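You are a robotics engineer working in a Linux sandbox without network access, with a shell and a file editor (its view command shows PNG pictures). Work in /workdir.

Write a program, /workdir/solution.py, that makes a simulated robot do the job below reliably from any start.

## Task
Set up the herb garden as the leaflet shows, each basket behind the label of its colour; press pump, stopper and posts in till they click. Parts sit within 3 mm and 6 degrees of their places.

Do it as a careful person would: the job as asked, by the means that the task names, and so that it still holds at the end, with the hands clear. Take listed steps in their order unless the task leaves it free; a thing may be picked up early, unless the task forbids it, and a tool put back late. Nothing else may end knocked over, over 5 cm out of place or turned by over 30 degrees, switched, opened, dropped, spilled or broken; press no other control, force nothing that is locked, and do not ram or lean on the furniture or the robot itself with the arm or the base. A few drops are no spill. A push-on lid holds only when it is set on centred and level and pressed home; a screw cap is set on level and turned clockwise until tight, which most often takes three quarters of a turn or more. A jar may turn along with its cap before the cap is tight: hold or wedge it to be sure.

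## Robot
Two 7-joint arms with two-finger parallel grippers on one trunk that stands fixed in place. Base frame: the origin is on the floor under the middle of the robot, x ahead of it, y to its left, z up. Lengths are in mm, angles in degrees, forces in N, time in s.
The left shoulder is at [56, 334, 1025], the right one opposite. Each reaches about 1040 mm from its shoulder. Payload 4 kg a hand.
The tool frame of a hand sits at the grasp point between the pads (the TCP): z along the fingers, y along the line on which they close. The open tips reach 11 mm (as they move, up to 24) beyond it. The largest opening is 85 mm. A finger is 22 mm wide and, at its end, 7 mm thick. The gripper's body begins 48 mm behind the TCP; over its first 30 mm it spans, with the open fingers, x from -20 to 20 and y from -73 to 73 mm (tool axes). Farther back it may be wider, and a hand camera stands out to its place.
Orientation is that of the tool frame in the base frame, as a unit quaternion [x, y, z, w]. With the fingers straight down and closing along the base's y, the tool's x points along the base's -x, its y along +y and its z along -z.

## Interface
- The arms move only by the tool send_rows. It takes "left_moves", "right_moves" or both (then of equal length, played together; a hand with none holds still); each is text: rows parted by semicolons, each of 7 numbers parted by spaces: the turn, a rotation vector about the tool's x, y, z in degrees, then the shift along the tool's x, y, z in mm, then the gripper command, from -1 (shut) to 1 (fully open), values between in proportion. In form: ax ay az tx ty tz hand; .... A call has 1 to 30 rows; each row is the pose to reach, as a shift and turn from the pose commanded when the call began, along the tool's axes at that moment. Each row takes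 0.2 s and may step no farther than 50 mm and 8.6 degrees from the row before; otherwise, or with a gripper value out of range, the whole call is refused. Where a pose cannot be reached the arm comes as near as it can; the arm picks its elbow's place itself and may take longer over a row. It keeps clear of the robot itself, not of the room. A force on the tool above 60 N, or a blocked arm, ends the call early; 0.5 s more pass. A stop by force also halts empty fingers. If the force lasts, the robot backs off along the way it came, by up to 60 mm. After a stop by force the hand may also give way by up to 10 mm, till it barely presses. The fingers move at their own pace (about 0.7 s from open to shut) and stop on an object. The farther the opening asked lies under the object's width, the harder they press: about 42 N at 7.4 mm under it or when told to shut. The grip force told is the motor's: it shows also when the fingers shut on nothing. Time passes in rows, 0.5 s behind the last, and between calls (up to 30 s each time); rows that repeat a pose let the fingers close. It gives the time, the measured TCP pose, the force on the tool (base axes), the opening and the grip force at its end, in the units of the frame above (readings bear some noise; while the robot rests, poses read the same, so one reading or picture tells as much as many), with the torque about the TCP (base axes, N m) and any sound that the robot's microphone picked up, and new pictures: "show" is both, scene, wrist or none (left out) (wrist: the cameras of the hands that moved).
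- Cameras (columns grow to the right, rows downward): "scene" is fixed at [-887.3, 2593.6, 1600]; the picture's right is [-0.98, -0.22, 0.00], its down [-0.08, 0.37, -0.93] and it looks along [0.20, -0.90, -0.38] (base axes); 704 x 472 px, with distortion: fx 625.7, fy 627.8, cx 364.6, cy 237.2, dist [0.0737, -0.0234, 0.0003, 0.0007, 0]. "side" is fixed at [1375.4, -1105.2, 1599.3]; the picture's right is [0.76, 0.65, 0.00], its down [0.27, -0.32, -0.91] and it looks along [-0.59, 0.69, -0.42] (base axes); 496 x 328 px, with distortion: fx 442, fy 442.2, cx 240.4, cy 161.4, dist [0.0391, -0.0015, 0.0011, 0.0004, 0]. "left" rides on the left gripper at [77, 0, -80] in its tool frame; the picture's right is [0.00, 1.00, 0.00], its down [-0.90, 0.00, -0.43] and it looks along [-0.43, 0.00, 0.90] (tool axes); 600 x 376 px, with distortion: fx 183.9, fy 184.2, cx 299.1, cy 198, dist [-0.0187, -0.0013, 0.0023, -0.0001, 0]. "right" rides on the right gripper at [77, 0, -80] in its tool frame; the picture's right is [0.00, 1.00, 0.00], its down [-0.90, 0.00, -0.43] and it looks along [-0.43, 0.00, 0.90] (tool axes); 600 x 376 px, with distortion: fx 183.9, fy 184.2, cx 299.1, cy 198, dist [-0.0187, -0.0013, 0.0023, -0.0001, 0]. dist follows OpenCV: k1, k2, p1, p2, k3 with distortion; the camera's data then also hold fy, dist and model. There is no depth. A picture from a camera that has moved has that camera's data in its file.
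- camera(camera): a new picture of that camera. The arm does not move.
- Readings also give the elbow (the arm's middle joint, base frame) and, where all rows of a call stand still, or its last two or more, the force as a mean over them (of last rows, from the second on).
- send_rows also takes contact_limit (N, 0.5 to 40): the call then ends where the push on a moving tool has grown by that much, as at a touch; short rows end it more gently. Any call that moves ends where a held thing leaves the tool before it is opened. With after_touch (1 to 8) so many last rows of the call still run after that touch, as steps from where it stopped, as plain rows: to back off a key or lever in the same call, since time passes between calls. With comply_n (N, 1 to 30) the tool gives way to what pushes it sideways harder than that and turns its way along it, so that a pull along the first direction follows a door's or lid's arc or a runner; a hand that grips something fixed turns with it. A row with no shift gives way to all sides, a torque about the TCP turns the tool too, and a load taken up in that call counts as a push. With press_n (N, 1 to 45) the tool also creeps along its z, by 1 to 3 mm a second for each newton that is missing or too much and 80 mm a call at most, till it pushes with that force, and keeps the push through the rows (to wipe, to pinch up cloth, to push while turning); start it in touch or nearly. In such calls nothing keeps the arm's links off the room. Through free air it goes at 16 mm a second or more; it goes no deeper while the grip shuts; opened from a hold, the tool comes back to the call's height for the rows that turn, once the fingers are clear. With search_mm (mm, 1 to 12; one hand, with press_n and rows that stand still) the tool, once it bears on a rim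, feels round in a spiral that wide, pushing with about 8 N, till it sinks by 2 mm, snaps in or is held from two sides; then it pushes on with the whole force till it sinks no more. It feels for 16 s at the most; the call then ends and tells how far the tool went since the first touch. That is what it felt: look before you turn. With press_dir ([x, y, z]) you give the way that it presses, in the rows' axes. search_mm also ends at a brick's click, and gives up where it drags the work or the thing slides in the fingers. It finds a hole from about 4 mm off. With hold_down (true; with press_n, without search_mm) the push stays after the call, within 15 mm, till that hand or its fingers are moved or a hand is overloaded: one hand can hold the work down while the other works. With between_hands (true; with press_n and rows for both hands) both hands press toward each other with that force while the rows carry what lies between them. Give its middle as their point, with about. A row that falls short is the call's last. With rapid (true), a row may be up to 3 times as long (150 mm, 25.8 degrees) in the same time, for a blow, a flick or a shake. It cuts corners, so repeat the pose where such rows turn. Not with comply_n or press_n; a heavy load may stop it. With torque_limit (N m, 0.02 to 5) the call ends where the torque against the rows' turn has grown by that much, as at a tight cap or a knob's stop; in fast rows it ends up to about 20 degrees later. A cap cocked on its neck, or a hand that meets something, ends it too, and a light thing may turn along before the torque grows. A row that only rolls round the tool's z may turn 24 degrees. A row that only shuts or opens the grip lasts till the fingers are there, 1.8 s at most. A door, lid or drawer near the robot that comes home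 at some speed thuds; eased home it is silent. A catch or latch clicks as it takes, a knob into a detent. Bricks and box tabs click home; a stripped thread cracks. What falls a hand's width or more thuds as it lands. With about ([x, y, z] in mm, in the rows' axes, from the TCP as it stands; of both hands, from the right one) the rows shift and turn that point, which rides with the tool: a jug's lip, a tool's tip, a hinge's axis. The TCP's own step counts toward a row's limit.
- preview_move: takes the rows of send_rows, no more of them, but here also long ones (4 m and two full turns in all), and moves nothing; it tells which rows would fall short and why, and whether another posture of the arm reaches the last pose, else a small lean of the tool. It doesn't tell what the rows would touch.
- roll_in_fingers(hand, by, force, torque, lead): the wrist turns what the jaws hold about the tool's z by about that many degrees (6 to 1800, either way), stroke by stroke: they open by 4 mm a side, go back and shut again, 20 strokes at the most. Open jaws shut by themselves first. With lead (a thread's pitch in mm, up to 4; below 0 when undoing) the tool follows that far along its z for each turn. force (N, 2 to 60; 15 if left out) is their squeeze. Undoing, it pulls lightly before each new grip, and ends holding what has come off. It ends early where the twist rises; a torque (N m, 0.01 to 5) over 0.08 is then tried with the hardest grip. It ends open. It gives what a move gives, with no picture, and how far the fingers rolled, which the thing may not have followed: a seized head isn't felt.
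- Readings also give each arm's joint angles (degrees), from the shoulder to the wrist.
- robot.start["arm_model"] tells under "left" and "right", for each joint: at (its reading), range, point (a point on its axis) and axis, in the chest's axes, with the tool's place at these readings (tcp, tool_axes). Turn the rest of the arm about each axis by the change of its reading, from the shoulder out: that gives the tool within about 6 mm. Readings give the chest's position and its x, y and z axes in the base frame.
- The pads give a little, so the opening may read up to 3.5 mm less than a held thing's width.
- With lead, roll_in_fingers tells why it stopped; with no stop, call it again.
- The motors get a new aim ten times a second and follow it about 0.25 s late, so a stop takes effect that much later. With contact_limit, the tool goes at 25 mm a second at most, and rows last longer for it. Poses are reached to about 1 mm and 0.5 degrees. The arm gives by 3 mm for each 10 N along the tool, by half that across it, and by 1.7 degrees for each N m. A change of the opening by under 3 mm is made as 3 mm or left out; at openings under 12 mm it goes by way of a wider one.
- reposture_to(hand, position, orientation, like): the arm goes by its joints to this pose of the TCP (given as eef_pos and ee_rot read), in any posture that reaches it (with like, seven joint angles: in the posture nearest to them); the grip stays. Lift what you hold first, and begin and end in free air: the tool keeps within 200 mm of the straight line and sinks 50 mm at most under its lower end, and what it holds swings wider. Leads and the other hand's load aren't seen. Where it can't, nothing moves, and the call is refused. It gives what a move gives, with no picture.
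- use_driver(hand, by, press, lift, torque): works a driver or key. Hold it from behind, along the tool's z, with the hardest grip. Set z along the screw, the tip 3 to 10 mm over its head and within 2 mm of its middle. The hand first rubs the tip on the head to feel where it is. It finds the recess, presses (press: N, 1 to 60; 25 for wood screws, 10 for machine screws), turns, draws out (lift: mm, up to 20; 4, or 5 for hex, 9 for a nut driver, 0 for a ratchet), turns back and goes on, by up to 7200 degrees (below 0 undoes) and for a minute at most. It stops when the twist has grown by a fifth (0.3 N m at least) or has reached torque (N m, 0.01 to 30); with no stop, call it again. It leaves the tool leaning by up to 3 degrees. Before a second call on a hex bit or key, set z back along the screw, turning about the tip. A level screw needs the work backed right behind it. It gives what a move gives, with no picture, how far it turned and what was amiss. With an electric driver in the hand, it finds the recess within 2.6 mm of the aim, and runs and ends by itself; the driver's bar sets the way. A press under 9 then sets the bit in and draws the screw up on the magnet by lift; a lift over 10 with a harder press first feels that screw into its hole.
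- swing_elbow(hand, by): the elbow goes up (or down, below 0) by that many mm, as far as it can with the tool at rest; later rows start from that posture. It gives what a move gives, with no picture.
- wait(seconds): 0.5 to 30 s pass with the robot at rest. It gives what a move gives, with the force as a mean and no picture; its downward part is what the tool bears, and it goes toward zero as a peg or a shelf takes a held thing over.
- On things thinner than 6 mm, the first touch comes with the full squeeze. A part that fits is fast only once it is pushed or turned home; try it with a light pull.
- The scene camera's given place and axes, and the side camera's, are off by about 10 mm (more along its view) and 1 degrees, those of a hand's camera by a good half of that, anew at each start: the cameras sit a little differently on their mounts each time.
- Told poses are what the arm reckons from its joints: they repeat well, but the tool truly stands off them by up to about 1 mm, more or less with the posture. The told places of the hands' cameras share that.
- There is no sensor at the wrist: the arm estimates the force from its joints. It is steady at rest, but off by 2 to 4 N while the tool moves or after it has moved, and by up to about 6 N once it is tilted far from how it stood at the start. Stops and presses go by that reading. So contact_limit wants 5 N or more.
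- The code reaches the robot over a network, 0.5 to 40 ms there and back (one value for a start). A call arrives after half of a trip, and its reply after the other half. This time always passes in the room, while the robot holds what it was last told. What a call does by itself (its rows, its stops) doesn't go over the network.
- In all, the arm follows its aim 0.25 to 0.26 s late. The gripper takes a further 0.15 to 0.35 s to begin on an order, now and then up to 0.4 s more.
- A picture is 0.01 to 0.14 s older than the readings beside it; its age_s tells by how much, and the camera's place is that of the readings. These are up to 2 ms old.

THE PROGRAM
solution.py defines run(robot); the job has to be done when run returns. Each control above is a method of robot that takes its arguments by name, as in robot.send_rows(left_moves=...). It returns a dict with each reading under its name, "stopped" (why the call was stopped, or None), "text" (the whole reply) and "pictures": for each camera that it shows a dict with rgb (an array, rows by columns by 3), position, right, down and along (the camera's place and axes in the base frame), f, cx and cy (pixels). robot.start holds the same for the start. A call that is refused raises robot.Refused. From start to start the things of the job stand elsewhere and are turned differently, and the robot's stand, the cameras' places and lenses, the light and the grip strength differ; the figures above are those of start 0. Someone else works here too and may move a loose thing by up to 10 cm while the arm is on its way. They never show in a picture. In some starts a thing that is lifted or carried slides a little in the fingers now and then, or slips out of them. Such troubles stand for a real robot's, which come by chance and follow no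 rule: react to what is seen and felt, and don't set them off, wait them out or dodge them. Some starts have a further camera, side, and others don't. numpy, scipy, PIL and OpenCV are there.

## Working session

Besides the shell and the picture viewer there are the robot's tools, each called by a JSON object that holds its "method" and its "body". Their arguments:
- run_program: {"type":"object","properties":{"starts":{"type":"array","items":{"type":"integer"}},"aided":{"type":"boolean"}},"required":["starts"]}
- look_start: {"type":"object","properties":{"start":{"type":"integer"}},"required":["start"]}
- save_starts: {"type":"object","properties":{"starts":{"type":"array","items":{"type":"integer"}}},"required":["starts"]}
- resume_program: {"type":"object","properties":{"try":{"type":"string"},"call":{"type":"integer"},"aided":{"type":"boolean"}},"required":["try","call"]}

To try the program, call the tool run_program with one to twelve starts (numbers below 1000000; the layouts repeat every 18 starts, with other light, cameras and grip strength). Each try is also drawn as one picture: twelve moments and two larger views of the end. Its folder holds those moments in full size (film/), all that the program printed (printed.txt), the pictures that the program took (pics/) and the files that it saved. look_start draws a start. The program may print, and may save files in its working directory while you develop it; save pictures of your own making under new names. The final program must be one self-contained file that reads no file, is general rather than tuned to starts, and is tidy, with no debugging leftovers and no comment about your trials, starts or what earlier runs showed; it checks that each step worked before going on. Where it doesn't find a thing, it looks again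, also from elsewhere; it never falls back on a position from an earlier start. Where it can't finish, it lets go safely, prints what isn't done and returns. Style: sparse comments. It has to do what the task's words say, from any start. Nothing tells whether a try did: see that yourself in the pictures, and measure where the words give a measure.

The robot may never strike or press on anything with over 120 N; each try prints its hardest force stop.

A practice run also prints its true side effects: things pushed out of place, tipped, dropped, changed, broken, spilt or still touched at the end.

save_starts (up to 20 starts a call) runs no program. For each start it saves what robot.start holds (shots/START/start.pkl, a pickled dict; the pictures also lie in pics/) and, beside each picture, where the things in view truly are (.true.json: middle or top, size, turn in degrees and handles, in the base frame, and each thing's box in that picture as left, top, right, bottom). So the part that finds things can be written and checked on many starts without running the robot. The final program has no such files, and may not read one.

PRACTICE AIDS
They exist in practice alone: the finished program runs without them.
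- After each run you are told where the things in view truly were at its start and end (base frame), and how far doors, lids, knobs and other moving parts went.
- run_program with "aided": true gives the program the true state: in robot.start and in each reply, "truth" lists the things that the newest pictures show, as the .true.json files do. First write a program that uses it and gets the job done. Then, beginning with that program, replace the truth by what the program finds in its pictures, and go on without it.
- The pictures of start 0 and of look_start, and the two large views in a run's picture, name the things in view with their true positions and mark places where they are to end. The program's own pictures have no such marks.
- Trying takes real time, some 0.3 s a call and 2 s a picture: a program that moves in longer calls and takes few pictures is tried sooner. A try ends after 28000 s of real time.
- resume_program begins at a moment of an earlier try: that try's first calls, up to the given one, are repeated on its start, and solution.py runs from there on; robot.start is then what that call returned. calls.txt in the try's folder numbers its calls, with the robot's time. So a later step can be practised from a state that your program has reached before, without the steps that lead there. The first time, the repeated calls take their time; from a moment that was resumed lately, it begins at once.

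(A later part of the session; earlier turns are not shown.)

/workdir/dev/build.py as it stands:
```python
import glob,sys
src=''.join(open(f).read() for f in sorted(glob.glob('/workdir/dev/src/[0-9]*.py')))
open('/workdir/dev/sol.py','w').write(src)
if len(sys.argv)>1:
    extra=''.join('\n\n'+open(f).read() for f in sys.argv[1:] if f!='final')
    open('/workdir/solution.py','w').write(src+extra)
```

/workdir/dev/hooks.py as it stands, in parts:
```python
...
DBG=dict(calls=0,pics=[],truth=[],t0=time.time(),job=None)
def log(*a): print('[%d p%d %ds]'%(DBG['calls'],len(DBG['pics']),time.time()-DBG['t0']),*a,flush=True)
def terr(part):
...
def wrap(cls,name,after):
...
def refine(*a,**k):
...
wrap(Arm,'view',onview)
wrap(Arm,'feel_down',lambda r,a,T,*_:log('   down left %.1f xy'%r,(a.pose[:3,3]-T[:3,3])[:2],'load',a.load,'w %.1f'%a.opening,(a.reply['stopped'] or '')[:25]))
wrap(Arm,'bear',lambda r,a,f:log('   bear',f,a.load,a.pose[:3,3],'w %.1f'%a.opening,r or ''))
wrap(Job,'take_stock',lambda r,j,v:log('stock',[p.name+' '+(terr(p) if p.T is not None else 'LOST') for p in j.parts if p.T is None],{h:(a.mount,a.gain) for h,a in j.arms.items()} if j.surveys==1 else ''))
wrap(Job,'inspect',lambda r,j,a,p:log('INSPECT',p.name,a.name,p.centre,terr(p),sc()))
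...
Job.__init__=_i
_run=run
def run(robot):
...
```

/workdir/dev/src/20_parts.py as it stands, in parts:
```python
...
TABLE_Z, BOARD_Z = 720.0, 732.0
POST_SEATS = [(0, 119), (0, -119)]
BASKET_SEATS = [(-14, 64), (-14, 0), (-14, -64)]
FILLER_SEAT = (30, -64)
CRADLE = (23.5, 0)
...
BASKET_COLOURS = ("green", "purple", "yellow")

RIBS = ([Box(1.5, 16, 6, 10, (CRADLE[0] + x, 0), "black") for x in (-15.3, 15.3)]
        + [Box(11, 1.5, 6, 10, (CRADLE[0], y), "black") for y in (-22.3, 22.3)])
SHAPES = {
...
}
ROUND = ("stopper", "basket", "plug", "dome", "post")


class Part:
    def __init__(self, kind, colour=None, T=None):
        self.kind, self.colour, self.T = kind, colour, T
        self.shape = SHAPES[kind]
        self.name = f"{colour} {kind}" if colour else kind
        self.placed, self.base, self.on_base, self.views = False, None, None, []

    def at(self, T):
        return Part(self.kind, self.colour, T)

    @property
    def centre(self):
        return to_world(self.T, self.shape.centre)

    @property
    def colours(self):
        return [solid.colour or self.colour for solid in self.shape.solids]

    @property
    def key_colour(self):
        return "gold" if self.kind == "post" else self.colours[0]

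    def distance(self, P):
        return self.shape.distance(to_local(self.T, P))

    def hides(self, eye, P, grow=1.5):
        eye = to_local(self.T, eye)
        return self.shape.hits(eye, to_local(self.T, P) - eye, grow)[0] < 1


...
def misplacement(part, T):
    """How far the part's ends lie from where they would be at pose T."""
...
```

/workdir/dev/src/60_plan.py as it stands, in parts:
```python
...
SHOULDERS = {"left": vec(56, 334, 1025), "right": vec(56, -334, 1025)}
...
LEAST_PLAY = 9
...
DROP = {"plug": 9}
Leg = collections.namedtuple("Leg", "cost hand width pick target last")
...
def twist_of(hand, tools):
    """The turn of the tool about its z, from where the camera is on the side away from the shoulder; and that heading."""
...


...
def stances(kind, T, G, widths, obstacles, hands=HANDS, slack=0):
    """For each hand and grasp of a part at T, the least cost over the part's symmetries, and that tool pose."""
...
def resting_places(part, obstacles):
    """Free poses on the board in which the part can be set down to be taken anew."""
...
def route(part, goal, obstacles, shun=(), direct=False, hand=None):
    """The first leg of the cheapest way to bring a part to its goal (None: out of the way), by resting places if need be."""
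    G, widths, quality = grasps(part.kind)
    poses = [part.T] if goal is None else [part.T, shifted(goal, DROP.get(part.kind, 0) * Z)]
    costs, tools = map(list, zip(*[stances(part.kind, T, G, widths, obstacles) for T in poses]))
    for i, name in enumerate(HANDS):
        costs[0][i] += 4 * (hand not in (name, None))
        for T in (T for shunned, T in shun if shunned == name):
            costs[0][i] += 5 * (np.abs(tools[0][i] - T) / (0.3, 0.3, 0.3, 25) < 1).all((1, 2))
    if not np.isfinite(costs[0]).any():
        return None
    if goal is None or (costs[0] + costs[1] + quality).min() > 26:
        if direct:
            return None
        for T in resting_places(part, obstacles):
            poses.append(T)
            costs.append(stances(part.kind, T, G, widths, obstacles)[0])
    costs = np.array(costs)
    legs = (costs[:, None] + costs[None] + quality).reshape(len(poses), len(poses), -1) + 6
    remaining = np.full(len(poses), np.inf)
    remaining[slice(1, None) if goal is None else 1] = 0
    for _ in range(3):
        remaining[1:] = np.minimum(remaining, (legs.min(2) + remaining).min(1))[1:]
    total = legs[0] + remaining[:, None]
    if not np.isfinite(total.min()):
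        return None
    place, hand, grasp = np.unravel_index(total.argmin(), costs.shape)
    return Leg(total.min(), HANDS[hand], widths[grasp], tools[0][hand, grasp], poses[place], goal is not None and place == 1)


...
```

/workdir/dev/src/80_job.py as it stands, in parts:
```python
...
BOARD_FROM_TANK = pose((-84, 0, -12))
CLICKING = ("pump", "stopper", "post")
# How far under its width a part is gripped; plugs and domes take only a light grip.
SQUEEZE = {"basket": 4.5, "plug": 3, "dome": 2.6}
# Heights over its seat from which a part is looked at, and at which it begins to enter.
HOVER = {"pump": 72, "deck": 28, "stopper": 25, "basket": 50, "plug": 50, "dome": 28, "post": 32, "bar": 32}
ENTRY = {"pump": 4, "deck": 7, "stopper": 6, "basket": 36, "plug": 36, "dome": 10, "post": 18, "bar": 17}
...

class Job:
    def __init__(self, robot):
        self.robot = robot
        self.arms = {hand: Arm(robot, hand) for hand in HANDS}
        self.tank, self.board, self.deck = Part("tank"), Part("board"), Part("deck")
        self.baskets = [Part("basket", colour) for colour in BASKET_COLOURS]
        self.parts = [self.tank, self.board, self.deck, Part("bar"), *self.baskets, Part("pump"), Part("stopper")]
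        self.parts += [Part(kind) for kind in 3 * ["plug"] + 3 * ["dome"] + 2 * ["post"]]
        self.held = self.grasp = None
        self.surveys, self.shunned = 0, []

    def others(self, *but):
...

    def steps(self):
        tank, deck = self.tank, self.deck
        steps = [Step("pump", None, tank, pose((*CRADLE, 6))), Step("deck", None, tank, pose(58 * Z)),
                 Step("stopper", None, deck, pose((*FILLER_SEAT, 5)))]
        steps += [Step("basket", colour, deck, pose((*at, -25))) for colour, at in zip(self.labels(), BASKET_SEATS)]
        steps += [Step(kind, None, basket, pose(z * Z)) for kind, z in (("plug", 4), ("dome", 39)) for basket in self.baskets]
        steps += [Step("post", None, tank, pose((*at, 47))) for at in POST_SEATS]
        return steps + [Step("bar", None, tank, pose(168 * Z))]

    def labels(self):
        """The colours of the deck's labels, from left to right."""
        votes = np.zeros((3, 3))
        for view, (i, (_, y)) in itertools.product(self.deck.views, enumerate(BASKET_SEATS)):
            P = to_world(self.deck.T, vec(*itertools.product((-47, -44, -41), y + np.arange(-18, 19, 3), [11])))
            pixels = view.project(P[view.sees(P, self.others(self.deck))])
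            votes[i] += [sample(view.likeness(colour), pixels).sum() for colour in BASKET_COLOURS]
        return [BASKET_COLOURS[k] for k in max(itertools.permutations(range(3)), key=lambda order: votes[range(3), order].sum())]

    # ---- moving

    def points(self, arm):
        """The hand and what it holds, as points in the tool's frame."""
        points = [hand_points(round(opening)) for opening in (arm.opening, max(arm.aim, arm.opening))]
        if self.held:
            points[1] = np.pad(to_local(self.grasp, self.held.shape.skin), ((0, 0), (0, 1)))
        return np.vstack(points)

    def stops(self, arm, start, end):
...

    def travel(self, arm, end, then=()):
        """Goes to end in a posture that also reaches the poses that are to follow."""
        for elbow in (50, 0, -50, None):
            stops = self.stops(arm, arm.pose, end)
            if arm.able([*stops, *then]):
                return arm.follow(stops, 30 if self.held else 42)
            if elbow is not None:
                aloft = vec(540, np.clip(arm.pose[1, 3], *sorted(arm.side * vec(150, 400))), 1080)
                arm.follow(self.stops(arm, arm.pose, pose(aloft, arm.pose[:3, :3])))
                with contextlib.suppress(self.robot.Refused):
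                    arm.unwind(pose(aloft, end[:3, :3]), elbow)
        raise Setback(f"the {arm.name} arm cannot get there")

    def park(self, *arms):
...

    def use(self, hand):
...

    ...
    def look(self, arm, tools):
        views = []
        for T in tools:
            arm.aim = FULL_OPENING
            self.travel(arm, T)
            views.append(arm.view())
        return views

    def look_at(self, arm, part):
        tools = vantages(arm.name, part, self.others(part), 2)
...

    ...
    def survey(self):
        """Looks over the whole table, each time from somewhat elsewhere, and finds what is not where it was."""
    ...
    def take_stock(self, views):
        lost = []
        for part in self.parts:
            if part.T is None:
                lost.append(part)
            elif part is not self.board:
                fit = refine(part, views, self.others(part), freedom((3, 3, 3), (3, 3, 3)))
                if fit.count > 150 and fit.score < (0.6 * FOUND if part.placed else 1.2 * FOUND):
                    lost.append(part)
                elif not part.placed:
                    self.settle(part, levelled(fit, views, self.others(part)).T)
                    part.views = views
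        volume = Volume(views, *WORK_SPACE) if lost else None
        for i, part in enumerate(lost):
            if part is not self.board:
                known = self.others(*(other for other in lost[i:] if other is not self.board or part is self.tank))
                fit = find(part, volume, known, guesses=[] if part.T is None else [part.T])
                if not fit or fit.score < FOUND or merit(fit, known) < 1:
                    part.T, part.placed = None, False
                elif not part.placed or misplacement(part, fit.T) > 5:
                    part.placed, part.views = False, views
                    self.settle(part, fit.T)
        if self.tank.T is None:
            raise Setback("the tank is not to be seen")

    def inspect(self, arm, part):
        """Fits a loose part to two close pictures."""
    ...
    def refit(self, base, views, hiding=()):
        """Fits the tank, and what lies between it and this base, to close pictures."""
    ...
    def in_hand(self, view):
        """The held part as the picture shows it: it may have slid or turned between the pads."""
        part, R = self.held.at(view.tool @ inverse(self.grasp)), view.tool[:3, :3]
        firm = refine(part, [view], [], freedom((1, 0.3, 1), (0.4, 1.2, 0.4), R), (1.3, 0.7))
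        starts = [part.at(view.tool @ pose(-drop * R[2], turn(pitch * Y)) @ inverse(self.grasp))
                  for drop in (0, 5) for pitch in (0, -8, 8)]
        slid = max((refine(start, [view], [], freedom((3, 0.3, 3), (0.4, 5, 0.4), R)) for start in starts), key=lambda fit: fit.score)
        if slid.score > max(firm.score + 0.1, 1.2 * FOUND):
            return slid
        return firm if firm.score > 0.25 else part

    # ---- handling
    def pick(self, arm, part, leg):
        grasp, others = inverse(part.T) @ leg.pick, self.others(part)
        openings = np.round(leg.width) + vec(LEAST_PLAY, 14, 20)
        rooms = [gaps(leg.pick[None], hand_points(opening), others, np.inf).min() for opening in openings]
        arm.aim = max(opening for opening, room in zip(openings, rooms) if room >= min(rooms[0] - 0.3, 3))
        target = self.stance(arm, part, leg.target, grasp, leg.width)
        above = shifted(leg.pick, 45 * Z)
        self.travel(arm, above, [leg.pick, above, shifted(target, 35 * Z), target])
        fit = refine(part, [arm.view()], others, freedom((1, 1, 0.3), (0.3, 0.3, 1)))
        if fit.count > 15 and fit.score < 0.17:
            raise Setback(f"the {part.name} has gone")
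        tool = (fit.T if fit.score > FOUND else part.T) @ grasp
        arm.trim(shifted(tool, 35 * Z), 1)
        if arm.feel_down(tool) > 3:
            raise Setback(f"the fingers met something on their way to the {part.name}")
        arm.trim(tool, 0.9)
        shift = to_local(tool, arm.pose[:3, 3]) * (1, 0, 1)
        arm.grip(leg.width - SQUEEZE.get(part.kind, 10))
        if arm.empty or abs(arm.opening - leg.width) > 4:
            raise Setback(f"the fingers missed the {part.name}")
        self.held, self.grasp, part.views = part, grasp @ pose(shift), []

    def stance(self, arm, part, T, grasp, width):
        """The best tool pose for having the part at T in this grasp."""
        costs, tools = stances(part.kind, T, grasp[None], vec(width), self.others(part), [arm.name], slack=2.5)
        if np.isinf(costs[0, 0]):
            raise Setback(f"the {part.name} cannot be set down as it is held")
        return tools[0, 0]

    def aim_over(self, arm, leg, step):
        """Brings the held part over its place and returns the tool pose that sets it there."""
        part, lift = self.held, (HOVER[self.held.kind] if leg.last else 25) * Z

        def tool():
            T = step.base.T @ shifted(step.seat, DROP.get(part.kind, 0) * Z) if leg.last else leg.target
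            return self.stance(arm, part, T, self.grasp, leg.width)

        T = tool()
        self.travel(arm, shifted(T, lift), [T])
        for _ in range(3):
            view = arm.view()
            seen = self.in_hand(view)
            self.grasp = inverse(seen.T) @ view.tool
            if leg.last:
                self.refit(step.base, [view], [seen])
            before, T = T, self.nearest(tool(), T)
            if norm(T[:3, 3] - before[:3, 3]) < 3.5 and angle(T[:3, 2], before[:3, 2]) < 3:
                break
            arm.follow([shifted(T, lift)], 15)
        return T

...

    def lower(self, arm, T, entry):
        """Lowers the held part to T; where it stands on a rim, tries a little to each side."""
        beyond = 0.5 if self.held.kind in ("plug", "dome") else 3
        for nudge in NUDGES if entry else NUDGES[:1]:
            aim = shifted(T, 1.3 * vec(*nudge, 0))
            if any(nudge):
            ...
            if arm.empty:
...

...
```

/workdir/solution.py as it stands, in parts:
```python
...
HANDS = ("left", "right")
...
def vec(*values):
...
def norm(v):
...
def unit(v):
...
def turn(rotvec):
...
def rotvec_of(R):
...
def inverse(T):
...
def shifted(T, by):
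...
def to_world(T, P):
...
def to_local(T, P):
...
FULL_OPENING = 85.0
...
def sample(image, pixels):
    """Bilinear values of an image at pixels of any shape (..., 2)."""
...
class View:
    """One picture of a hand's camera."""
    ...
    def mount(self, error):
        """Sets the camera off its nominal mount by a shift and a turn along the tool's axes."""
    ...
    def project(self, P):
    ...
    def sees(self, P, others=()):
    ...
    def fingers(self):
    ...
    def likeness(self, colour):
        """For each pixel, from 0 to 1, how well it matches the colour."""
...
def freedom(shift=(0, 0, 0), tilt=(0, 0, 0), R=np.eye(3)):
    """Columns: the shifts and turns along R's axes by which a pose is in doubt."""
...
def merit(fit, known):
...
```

```bash
cd /workdir/dev && cat > src/70_arm.py <<'EOF'


# ---------------------------------------------------------------- moving an arm

class Setback(Exception):
    """A step has gone wrong."""


class Slipped(Setback):
    """The held part has left the fingers."""


class Arm:
    def __init__(self, robot, name):
        self.robot, self.name, self.reply = robot, name, robot.start
        self.side = np.sign(SHOULDERS[name][1])
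        self.offset, self.mount, self.gain, self.unloaded = np.zeros(3), np.zeros(6), np.ones(3), np.zeros(3)
        self.command, self.aim, self.clicked = self.pose, FULL_OPENING, False
        self.rest = pose((450, 550 * self.side, 1050), orientation(0, 15))

    def read(self, key):
        return np.asarray(self.reply[f"{self.name}_{key}"], float)

    @property
    def pose(self):
        return pose(self.read("eef_pos") + self.offset, Rotation.from_quat(self.read("ee_rot")).as_matrix())

    @property
    def opening(self):
        return float(self.read("gripper_width"))

    @property
    def empty(self):
        return self.read("grip_force") < 0.4 or self.opening < 3

    @property
    def load(self):
        return self.read("wrist_force") - self.unloaded

    def rows(self, poses):
        rows, rotvec = [], np.zeros(3)
        for step in inverse(self.command) @ np.array(poses):
            short = rotvec_of(step[:3, :3])
            rotvec = min(short, short - 360 * unit(short), key=lambda r: norm(r - rotvec))
            rows.append(" ".join(f"{v:.4f}" for v in (*rotvec, *step[:3, 3], 2 * self.aim / FULL_OPENING - 1)))
        return {f"{self.name}_moves": "; ".join(rows)}

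    def send(self, poses, **options):
        """Plays the poses as one call; returns why it was stopped, if it was."""
        self.reply = self.robot.send_rows(**self.rows(poses), **options)
        stopped = self.reply["stopped"]
        self.command = self.pose if stopped else poses[-1]
        self.clicked |= "snap" in str(self.reply.get("heard"))
        if "left the tool" in str(stopped):
            raise Slipped("it has left the fingers")
        return stopped

    def path(self, stops, step=35):
        poses, start = [], self.command
        for stop in stops:
            if np.abs(stop - start).max() > 0.002:
                poses += between(self.name, [start, stop], step)[:-1] + [stop]
            start = stop
        return poses

    def follow(self, stops, step=35):
        """Moves through free air, and keeps the reckoned command in line with the readings."""
        poses = self.path(stops, step)
        for i in range(0, len(poses), 24):
            stopped = self.send(poses[i:i + 24])
            if stopped:
                raise Setback(stopped)
            miss = inverse(self.command) @ self.pose
            shift, tilt = miss[:3, 3], rotvec_of(miss[:3, :3])
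            share = 0.3 if norm(shift) < 2 and norm(tilt) < 0.5 else 1
            self.command = self.command @ pose(share * shift, turn(share * tilt))
            if norm(shift) > 12 or norm(tilt) > 2:
                raise Setback(f"the {self.name} arm fell short")

    def reach(self, T):
        """A short move that ends precisely."""
        for _ in range(3):
            self.follow([T], 15)
            if norm(self.pose[:3, 3] - T[:3, 3]) < 1.4 and norm(rotvec_of(T[:3, :3] @ self.pose[:3, :3].T)) < 0.5:
                break

    def able(self, stops):
        poses = self.path(stops)
        poses = poses[::-(len(poses) // 30 + 1)][::-1]
        return not poses or "fall short" not in self.robot.preview_move(**self.rows(poses))["text"]

    def unwind(self, T, elbow):
        """Goes to T by the joints, into a posture with the elbow swung out by that many degrees."""
        twist, heading = twist_of(self.name, T)
        swivel = -elbow * self.side
        like = [-heading + 0.5 * swivel, 25, swivel, 95, -swivel, 60, float(np.clip(-twist, -150, 150))]
        self.reply = self.robot.reposture_to(hand=self.name, position=(T[:3, 3] - self.offset).tolist(), like=like,
                                             orientation=Rotation.from_matrix(T[:3, :3]).as_quat().tolist())
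        self.command = self.pose
        if self.reply["stopped"]:
            raise Setback(self.reply["stopped"])

    def face_away(self):
        """Rolls the tool, the way that unwinds the wrist, till its camera is on the far side."""
        model = self.robot.start["arm_model"][self.name]
        winding = self.read("joint angles")[6] * np.sign(np.dot(model["axis"][6], model["tool_axes"][2]))
        x, y, _ = self.command[0, :3]
        roll = min(np.degrees(np.arctan2(y, x)) + vec(-360, 0, 360), key=lambda roll: abs(winding + roll))
        self.send([self.command @ pose(R=turn(roll * share * Z)) for share in np.linspace(0, 1, 13)[1:]])

    def grip(self, opening):
        self.aim = float(np.clip(opening, 0, FULL_OPENING))
        with contextlib.suppress(Slipped):
            self.send([self.command])
        self.reply = self.robot.wait(seconds=0.5)

    def pinch(self, width, force):
        """Grips a soft thing by trial, no closer than it takes to feel this force."""
        for under in np.arange(1, 4, 0.35):
            self.grip(width - under)
            if self.read("grip_force") > force:
                return
            self.grip(width + 4)

    def feel_down(self, T):
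        """Goes down to T till the tool meets something; returns the height that is left."""
        self.unloaded = self.read("wrist_force")
        for _ in range(4):
            height = self.pose[2, 3]
            if not self.send(between(self.name, [self.command, T], 5), contact_limit=7) or height - self.pose[2, 3] < 1:
                break
        return self.pose[2, 3] - T[2, 3]

    def bear(self, force):
        """Bends the arm's spring so that the tool presses straight down with this force."""
        excess = self.load - force * Z
        step = excess * (0.35, 0.35, 0.75)
        return self.send([shifted(self.command, step * share) for share in (0.25, 0.5, 0.75, 1, 1)])

    def ease(self):
        """Lets the arm's spring go back, straight, so that the tool no longer presses."""
        if norm(self.command[:3, 3] - self.pose[:3, 3]) > 1.5:
            self.send(self.path([pose(self.pose[:3, 3], self.command[:3, :3])], 5))

    def view(self):
        view = View(self.robot.camera(camera=self.name)["pictures"][self.name], self.name, self.opening)
        view.mount(self.mount)
        view.gain = self.gain
        return view
EOF
python - <<'EOF'
import re
p='/workdir/dev/src/80_job.py';s=open(p).read()
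def rep(a,b):
    global s
    assert s.count(a)==1,a
    s=s.replace(a,b)
def between(a,b,new):
    global s
    i=s.index(a);j=s.index(b,i) if b else len(s)
    s=s[:i]+new+s[j:]
between('CLICKING = ','# Heights over','''# Soft parts are gripped only till the fingers feel this force.
SOFT = {"plug": 1.0, "dome": 2.5}
''')
between('ENTRY = ','class Job','''ENTRY = {"pump": 5, "deck": 7, "stopper": 6, "basket": 36, "plug": 36, "dome": 10, "post": 18, "bar": 17}
# Shifts by which a part that stands on a rim is tried again, in three rounds with a new look before each.
NUDGES = [[(0, 0), (-1.2, 0), (1.2, 0), (0, 1.2), (0, -1.2)], [(0, 0), (-1.2, 1.2), (1.2, -1.2), (1.2, 1.2), (-1.2, -1.2)],
          [(0, 0), (-2.3, 0), (2.3, 0), (0, 2.3), (0, -2.3)]]
FOUND, ATTEMPTS = 0.33, 14

Step = collections.namedtuple("Step", "kind colour base seat")


''')
rep('''        self.held = self.grasp = None
        self.surveys, self.shunned = 0, []
''','''        self.held = self.grasp = None
        self.surveys, self.shunned, self.labels = 0, [], BASKET_COLOURS
''')
between('    def steps(self):','    # ---- moving','''    def steps(self):
        """The steps that are still to be done, in their order."""
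        tank, deck = self.tank, self.deck
        steps = [Step("pump", None, tank, pose((*CRADLE, 6))), Step("deck", None, tank, pose(58 * Z)),
                 Step("stopper", None, deck, pose((*FILLER_SEAT, 5)))]
        steps += [Step("basket", colour, deck, pose((*at, -25))) for colour, at in zip(self.labels, BASKET_SEATS)]
        steps += [Step(kind, None, basket, pose(z * Z)) for kind, z in (("plug", 4), ("dome", 39)) for basket in self.baskets]
        steps += [Step("post", None, tank, pose((*at, 47))) for at in POST_SEATS] + [Step("bar", None, tank, pose(168 * Z))]
        return [step for step in steps if not any(
            part.placed and part.kind == step.kind and part.base is step.base and norm(part.on_base[:3, 3] - step.seat[:3, 3]) < 8
            for part in self.parts)]

    def read_labels(self, views):
        """Notes the colours of the deck's labels, from left to right."""
        votes = np.zeros((3, 3))
        for view, (i, (_, y)) in itertools.product(views, enumerate(BASKET_SEATS)):
            P = to_world(self.deck.T, vec(*itertools.product((-47, -44, -41), y + np.arange(-18, 19, 3), [11])))
            pixels = view.project(P[view.sees(P, self.others(self.deck))])
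            votes[i] += [sample(view.likeness(colour), pixels).sum() for colour in BASKET_COLOURS]
        order = max(itertools.permutations(range(3)), key=lambda order: votes[range(3), order].sum())
        self.labels = [BASKET_COLOURS[k] for k in order]

''')
rep('stops = self.stops(arm, arm.pose, end)','stops = self.stops(arm, arm.command, end)')
rep('arm.follow(self.stops(arm, arm.pose, pose(aloft, arm.pose[:3, :3])))','arm.follow(self.stops(arm, arm.command, pose(aloft, arm.command[:3, :3])))')
rep('for elbow in (50, 0, -50, None):','for elbow in (35, 0, -40, 70, None):')
rep('''        views = []
        for hand in HANDS:
''','''        views = []
        if not self.surveys:
            for arm in self.arms.values():
                arm.face_away()
                arm.follow([arm.rest])
                arm.unwind(arm.rest, 35)
        for hand in HANDS:
''')
rep('''                if not fit or fit.score < FOUND or merit(fit, known) < 1:
                    part.T, part.placed = None, False
''','''                if not fit or fit.score < FOUND or merit(fit, known) < 1:
                    part.T = part.T if part.placed else None
''')
between('        tool = (fit.T if','    def stance(','''        tool = (fit.T if fit.score > FOUND else part.T) @ grasp
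        arm.reach(shifted(tool, 35 * Z))
        if arm.feel_down(tool) > 3:
            raise Setback(f"the fingers met something on their way to the {part.name}")
        if part.kind in SOFT:
            arm.pinch(leg.width, SOFT[part.kind])
        else:
            arm.grip(leg.width - (4.5 if part.kind == "basket" else 10))
        if arm.empty or abs(arm.opening - leg.width) > 4.5:
            raise Setback(f"the fingers missed the {part.name}")
        self.held, self.grasp, part.views = part, grasp @ pose(to_local(tool, arm.pose[:3, 3]) * (1, 0, 1)), []

''')
rep('''            seen = self.in_hand(view)
''','''            seen = self.in_hand(view)
            if arm.empty and (part.kind not in SOFT or seen.score < FOUND):
                raise Slipped("it has left the fingers")
''')
rep('''        return firm if firm.score > 0.25 else part
''','''        part.score = 0
        return firm if firm.score > 0.25 else part
''')
rep('            arm.follow([shifted(T, lift)], 15)\n        return T','            arm.reach(shifted(T, lift))\n        return T')
between('    def lower(',None,'''    def lower(self, arm, T, entry, nudges):
        """Lowers the held part to T; where it stands on a rim, tries a little to each side. True once it is in."""
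        beyond = 1 if self.held.kind in SOFT else 3
        for nudge in nudges:
            aim = shifted(T, (*nudge, 0))
            arm.reach(shifted(aim, (entry + 4) * Z))
            if arm.feel_down(shifted(aim, -beyond * Z)) - beyond < max(2.8, 0.3 * entry) or arm.clicked:
                return True
            arm.ease()
        return False

    def press(self, arm):
        """Presses harder and harder; True once the held part has clicked."""
        for force in (13, 20, 27, 33, 39, 44, 48, 51):
            if arm.clicked or arm.bear(force):
                break
        arm.ease()
        return arm.clicked

    def release(self, arm):
        arm.ease()
        part, self.held = self.held, None
        if not part.placed:
            part.T = arm.pose @ inverse(self.grasp)
        arm.grip(arm.opening + LEAST_PLAY + 1)
        arm.follow([shifted(arm.command, 45 * Z)], 15)

    def set_down(self, arm, leg):
        self.lower(arm, self.aim_over(arm, leg, None), 8, [(0, 0)])
        self.release(arm)

    def put(self, arm, leg, step):
        part, arm.clicked = self.held, False
        for nudges in NUDGES:
            T = self.aim_over(arm, leg, step)
            try:
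                done = self.lower(arm, T, ENTRY[part.kind], nudges) and (part.kind not in CLICKING or self.press(arm))
            finally:
                if arm.clicked and part.kind in CLICKING:
                    part.seat(step.base, step.base.T @ step.seat)
            if done:
                return self.release(arm)
            arm.follow([shifted(T, (ENTRY[part.kind] + 6) * Z)], 10)
        raise Setback(f"the {part.name} does not go in")

    def confirm(self, arm, part, step):
        """Looks whether the part sits in its place, and notes where it is."""
        part.T = step.base.T @ step.seat
        views = self.look_at(arm, part)
        self.refit(step.base, views)
        goal = step.base.T @ step.seat
        fit = refine(part.at(goal), views, self.others(part), freedom((2, 2, 1.5), (2.5, 2.5, 2.5)))
        off = fit.centre - part.at(goal).centre
        if fit.score > 0.28 and norm(off) < 2.7 and misplacement(fit, goal) < 5:
            part.seat(step.base, shifted(goal, off * (1, 1, 0)) if part.kind in ROUND else fit.T)
            if part is self.deck:
                self.read_labels(views)
        elif fit.score > FOUND:
            part.T = fit.T
        else:
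            raise Setback(f"the {part.name} is not in its place")

    def take(self, part, goal, hand):
        """Looks closely at a part and picks it up; returns the arm and the leg that it is to make."""
        self.inspect(self.use(hand), part)
        leg = route(part, goal, self.others(part), self.shunned, hand=hand)
        if not leg:
            raise Setback(f"the {part.name} cannot be taken")
        arm = self.use(leg.hand)
        self.shunned.append((leg.hand, leg.pick))
        self.pick(arm, part, leg)
        self.shunned.clear()
        return arm, leg

    def make_room(self, parts, goal):
        """Moves away the loose thing that lies nearest to these parts or to their goal."""
        P = np.vstack([to_world(T, parts[0].shape.skin) for T in (goal, *(part.T for part in parts))])
        loose = [other for other in self.others(self.tank, self.board, *parts) if not other.placed]
        for other in sorted(loose, key=lambda other: other.distance(P).min()):
            leg = other.distance(P).min() < 70 and route(other, None, self.others(other), self.shunned)
            if leg:
                return self.set_down(*self.take(other, None, leg.hand))
        raise Setback(f"no {parts[0].name} can be reached")

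    def advance(self, step):
        """Moves one part once for this step."""
        goal = step.base.T @ step.seat
        loose = [part for part in self.others() if (part.kind, part.colour) == step[:2] and not part.placed]
        if not loose:
            raise Setback(f"no {step.kind} is to be seen")
        for part in loose:
            if misplacement(part, goal) < 5 and part.kind not in CLICKING:
                self.confirm(self.use(HANDS[int(goal[1, 3] < 0)]), part, step)
                if part.placed:
                    return
        for direct in (True, False):
            plans = [(leg, part) for part in loose if (leg := route(part, goal, self.others(part), self.shunned, direct))]
            if plans:
                break
        else:
            return self.make_room(loose, goal)
        leg, part = min(plans, key=lambda plan: plan[0].cost)
        arm, leg = self.take(part, goal, leg.hand)
        if not leg.last:
            return self.set_down(arm, leg)
        self.put(arm, leg, step)
        if not part.placed:
            self.confirm(arm, part, step)

    def set_aside(self, arm):
        """Sets the held part down on the board; failing that, on whatever is under it."""
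        part, width = self.held, arm.opening
        part.T = arm.pose @ inverse(self.grasp)
        places = resting_places(part, self.others())
        costs = [stances(part.kind, T, self.grasp[None], vec(width), self.others(), [arm.name], slack=2.5)[0][0, 0] for T in places]
        with contextlib.suppress(Setback, self.robot.Refused):
            if np.isfinite(costs).any():
                return self.set_down(arm, Leg(0, arm.name, width, None, places[np.argmin(costs)], False))
        arm.feel_down(shifted(arm.command, -min(arm.command[2, 3] - BOARD_Z, 145) * Z))

    def recover(self, slipped):
        """Lets go of what is held and lifts the hands clear."""
        for arm in self.arms.values():
            with contextlib.suppress(Setback, self.robot.Refused):
                arm.ease()
                if self.held and not (slipped or self.held.placed) and arm.aim < FULL_OPENING:
                    self.set_aside(arm)
            with contextlib.suppress(Setback, self.robot.Refused):
                if arm.aim < FULL_OPENING:
                    arm.grip(arm.opening + LEAST_PLAY)
                if arm.pose[2, 3] < 900:
                    arm.follow([shifted(arm.command, 60 * Z)], 15)
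        if self.held and not self.held.placed:
            self.held.T = None
        self.held = None

    def work(self):
        """Does the steps in order, till a last look shows them all done or one has failed too often."""
        tries, known = collections.Counter(), False
        while max(tries.values(), default=0) < ATTEMPTS:
            steps = self.steps()
            tries[len(steps)] += 1
            try:
                if known and steps:
                    self.advance(steps[0])
                else:
                    self.survey()
                    known = True
                    if not self.steps():
                        break
            except (Setback, self.robot.Refused) as trouble:
                print(f"{steps[0].kind if steps else 'last look'}: {trouble}")
                self.recover(isinstance(trouble, Slipped))
                known = False


def run(robot):
    job = Job(robot)
    job.work()
    for arm in job.arms.values():
        with contextlib.suppress(Setback, robot.Refused):
            job.park(arm)
    left = [" ".join(filter(None, (step.colour, step.kind))) for step in job.steps()]
    print("Not done: " + ", ".join(left) if left else "The herb garden is set up.")
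''')
open(p,'w').write(s)

p='/workdir/dev/src/20_parts.py';s=open(p).read()
s=s.replace('16, 6, 10, (CRADLE','16, 6, 11, (CRADLE').replace('1.5, 6, 10, (CRADLE','1.5, 6, 11, (CRADLE')
rep('ROUND = ("stopper", "basket", "plug", "dome", "post")\n','ROUND = ("stopper", "basket", "plug", "dome", "post")\nCLICKING = ("pump", "stopper", "post")\n')
rep('''    @property
    def centre(self):
        return to_world(self.T, self.shape.centre)
''','''    def seat(self, base, T):
        self.placed, self.base, self.on_base, self.T = True, base, inverse(base.T) @ T, T

    @property
    def centre(self):
        return to_world(self.T, self.shape.centre)
''')
open(p,'w').write(s)

p='/workdir/dev/src/60_plan.py';s=open(p).read()
rep('''    poses = [part.T] if goal is None else [part.T, shifted(goal, DROP.get(part.kind, 0) * Z)]
''','''    poses = [part.T] if goal is None else [part.T, shifted(goal, (DROP.get(part.kind, 0) - 3 * (part.kind in CLICKING)) * Z)]
''')
open(p,'w').write(s)

p='/workdir/dev/hooks.py';s=open(p).read()
rep("wrap(Arm,'bear',lambda r,a,f:log('   bear',f,a.load,a.pose[:3,3],'w %.1f'%a.opening,r or ''))",
"""wrap(Arm,'bear',lambda r,a,f:log('   bear',f,a.load,a.pose[:3,3],a.command[:3,3]-a.pose[:3,3],r or ''))
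wrap(Job,'press',lambda r,j,a:log('   eased',r,a.load,a.pose[:3,3]))
wrap(Arm,'grip',lambda r,a,o:log('    grip %.1f: %.1f f %.1f'%(o,a.opening,a.read('grip_force'))) if traceback.extract_stack()[-3].name=='pinch' and a.aim<DBG.get('aim',99) and not DBG.update(aim=a.aim) else DBG.update(aim=a.aim))""")
rep("(a.reply['stopped'] or '')[:25]))","(a.reply['stopped'] or '')[-60:]))")
rep("[p.name+' '+(terr(p) if p.T is not None else 'LOST') for p in j.parts if p.T is None]","[p.name+' LOST' for p in j.parts if p.T is None],'steps left',len(j.steps())")
rep("_run=run","ATTEMPTS=6\n_run=run")
open(p,'w').write(s)
EOF
grep -n "CLICKING" src/*.py | head -3; python build.py hooks.py && python -c "import ast;ast.parse(open('../solution.py').read())" && timeout 500 python t_plan.py 0 6 7 2>&1 | tail -50 | cut -c1-150
```

```text
src/20_parts.py:46:CLICKING = ("pump", "stopper", "post")
src/60_plan.py:136:    poses = [part.T] if goal is None else [part.T, shifted(goal, (DROP.get(part.kind, 0) - 3 * (part.kind in CLICKING)) * Z)]
src/80_job.py:301:                done = self.lower(arm, T, ENTRY[part.kind], nudges) and (part.kind not in CLICKING or self.press(arm))
499 [-20.0, -20.0, -20.0, -20.0, 27.0, 27.0] {'pump': 648, 'deck': 298, 'stopper': 374, 'basket': 343, 'plug': 648, 'dome': 324, 'post': 451, 'bar': 7
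start 0 17 21s
   deck  [19 l tilt10 tw34 d635 > tilt9 tw-67 d689 z811] [10 l tilt30 tw33 d574 > tilt30 tw31 d671 z868]
start 6 17 19s
   deck  [22 l tilt0 tw-81 d663 > tilt0 tw84 d720 z810] [9 l tilt19 tw-6 d613 > tilt20 tw21 d676 z868]
   plug  [32 r tilt25 tw-16 d678 > tilt24 tw23 d598 z870] [20 l tilt-25 tw66 d628 > tilt60 tw15 d477 z898]
start 7 17 64s
```

{"method": "run_program", "body": {"starts": [0], "aided": true}}

```text
start 0: the program ran to its end; ended at 1098 s after 944 calls; force stops 0; side effects: none; picture: runs/023_start0/film.png
truly, at the start (base frame, mm): grow deck middle [740.0, 415.0, 746.0], turned -90.0 degrees; basil basket middle [775.0, -112.0, 756.0], turned 5.0 degrees; peat plug middle [675.0, -82.0, 755.0], turned -13.0 degrees; clear dome middle [531.0, 56.0, 747.0], turned -124.0 degrees; thyme basket middle [765.0, -197.0, 756.0], turned -90.0 degrees; peat plug middle [850.0, -84.0, 743.0], turned -42.0 degrees; clear dome middle [640.0, -253.0, 747.0], turned -7.0 degrees; dill basket middle [765.0, -53.0, 756.0], turned -90.0 degrees; peat plug middle [685.0, -190.0, 755.0], turned -90.0 degrees; clear dome middle [639.0, -321.0, 735.0], turned 75.0 degrees; light bar middle [537.0, 251.0, 740.0], turned -81.0 degrees; water pump middle [639.0, 253.0, 745.0], turned 113.0 degrees; filler stopper middle [656.0, 460.0, 743.0], turned 152.0 degrees; lamp post middle [760.0, -263.0, 801.0], turned -90.0 degrees; lamp post middle [685.0, -263.0, 801.0], turned -90.0 degrees; garden board middle [670.0, 135.0, 735.0], turned -90.0 degrees
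truly, at the end (base frame, mm): grow deck middle [756.0, 134.0, 804.0], turned -90.0 degrees; basil basket middle [743.0, 197.0, 789.0], turned 26.0 degrees; peat plug middle [743.0, 198.0, 792.0], turned 4.0 degrees; clear dome middle [742.0, 197.0, 819.0], turned -169.0 degrees; thyme basket middle [742.0, 133.0, 789.0], turned -30.0 degrees; peat plug middle [743.0, 69.0, 792.0], turned -27.0 degrees; clear dome middle [742.0, 134.0, 819.0], turned 8.0 degrees; dill basket middle [743.0, 69.0, 789.0], turned -87.0 degrees; peat plug middle [741.0, 134.0, 792.0], turned -59.0 degrees; clear dome middle [743.0, 69.0, 819.0], turned 45.0 degrees; light bar middle [755.0, 134.0, 908.0], turned -90.0 degrees; water pump middle [778.0, 135.0, 756.0], turned 91.0 degrees; filler stopper middle [785.0, 70.0, 807.0], turned 124.0 degrees; lamp post middle [755.0, 16.0, 848.0], turned -61.0 degrees; lamp post middle [755.0, 254.0, 848.0], turned -45.0 degrees
e [-0.7  0.3  2.9] [747.2 254.8 891.6]
[826 p167 1416s] INSPECT post right [ 761.  -261.4  800.6] err[-0.   1.6 -0.4] tilt 0/0 post 0.54/301
[831 p168 1422s]    down left -0.4 xy [ 0.2 -0. ] load [ 0.   0.4 -2.2] w 35.2 
[833 p168 1429s]   picked c8 tilt30 tw-7 d555 last w 14.8/15.0 f 36.1 [12 46  9 84 -7 20 -1] post 0.62/73
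[836 p169 1436s]   inhand [-6.9  0.   0.5] [ 0.  -5.9  0. ] 0.49/67 slid 0.60 err[-5.7 -1.7 -4.6] tilt 6/0
[838 p170 1438s]   inhand [ 0.1 -0.   0.1] [-0.  0. -0.] 0.59/63 slid 0.54 err[-4.9 -1.8 -5.2] tilt 0/6
[838 p170 1438s]   over tilt35 tw4 d607 [25 46  0 69 -6 29  9] tank 0.54/64 err[0.3 0.4 0.5] tilt 0/0 yaw -90.0/-90
[841 p170 1448s]    down left 16.2 xy [0.2 0. ] load [-1.4  2.2  1.1] w 14.8 ose now lies on the row's line, as far along as the tool got
[844 p170 1458s]    down left 16.4 xy [ 0.9 -0.8] load [-1.4 -2.   1.5] w 14.8 ose now lies on the row's line, as far along as the tool got
[848 p170 1469s]    down left 16.2 xy [0.1 0.5] load [-0.1 -0.4  0.4] w 14.8 ose now lies on the row's line, as far along as the tool got
[852 p170 1480s]    down left 15.9 xy [ 0.6 -0.1] load [ 1.5 -1.3 -0.4] w 14.8 ose now lies on the row's line, as far along as the tool got
[854 p170 1485s]    down left -0.3 xy [-0.4  0.3] load [-0.3  1.7  1.1] w 14.8 
[855 p170 1491s]    bear 13 [-2.9 -0.1  9.7] [749.9  13.6 893.6] [-0.1 -0.5 -7.8] 
[856 p170 1496s]    bear 20 [-1.4 -0.1 15.8] [751.   14.6 893.1] [ -2.2  -1.6 -15. ] 
[857 p170 1502s]    stop None heard snap
[857 p170 1502s]    bear 27 [-6.7 -4.7 24.3] [749.3  13.5 891.8] [ -1.   -0.5 -22.1] 
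[858 p170 1508s]    eased True [ 0.5 -0.1  3.4] [748.5  12.9 892. ]
[869 p172 1524s] INSPECT bar left [537.4 251.9 739.5] err[-0.6  0.9 -0.5] tilt 0/0 yaw -80.9/-81 bar 0.93/1251
[874 p173 1531s]    down left -0.4 xy [ 0.2 -0.2] load [ 0.7  0.  -0.4] w 64.0 
[876 p173 1538s]   picked c16 tilt40 tw-96 d465 last w 44.0/44.0 f 37.4 [-54  81 -71 102  50  41  56] bar 0.93/532
[879 p174 1546s]   inhand [-0.  -0.   0.1] [ 0.1  0.  -0.3] 0.89/459 slid 0.89 err[-0.1  1.8 -0.9] tilt 0/0 yaw -89.7/-90
[879 p174 1546s]   over tilt40 tw-90 d711 [-11  75 -79  26  35  88  73] tank 0.42/27 err[0.2 0.4 0.4] tilt 0/0 yaw -89.7/-90
[882 p174 1557s]    down left 2.7 xy [-0.4  0.1] load [-0.4  0.8  5.4] w 44.0 
[892 p176 1573s]   CONFIRM bar True [-0.4  0.  -0.5] mis 1.5 bar 0.88/1329 err[-0.4  1.4 -0.6] tilt 1/0 yaw -89.7/-90
[942 p192 1630s] stock [] steps left 0 
The herb garden is set up.
[944 p192 1639s] end cpu 123
```

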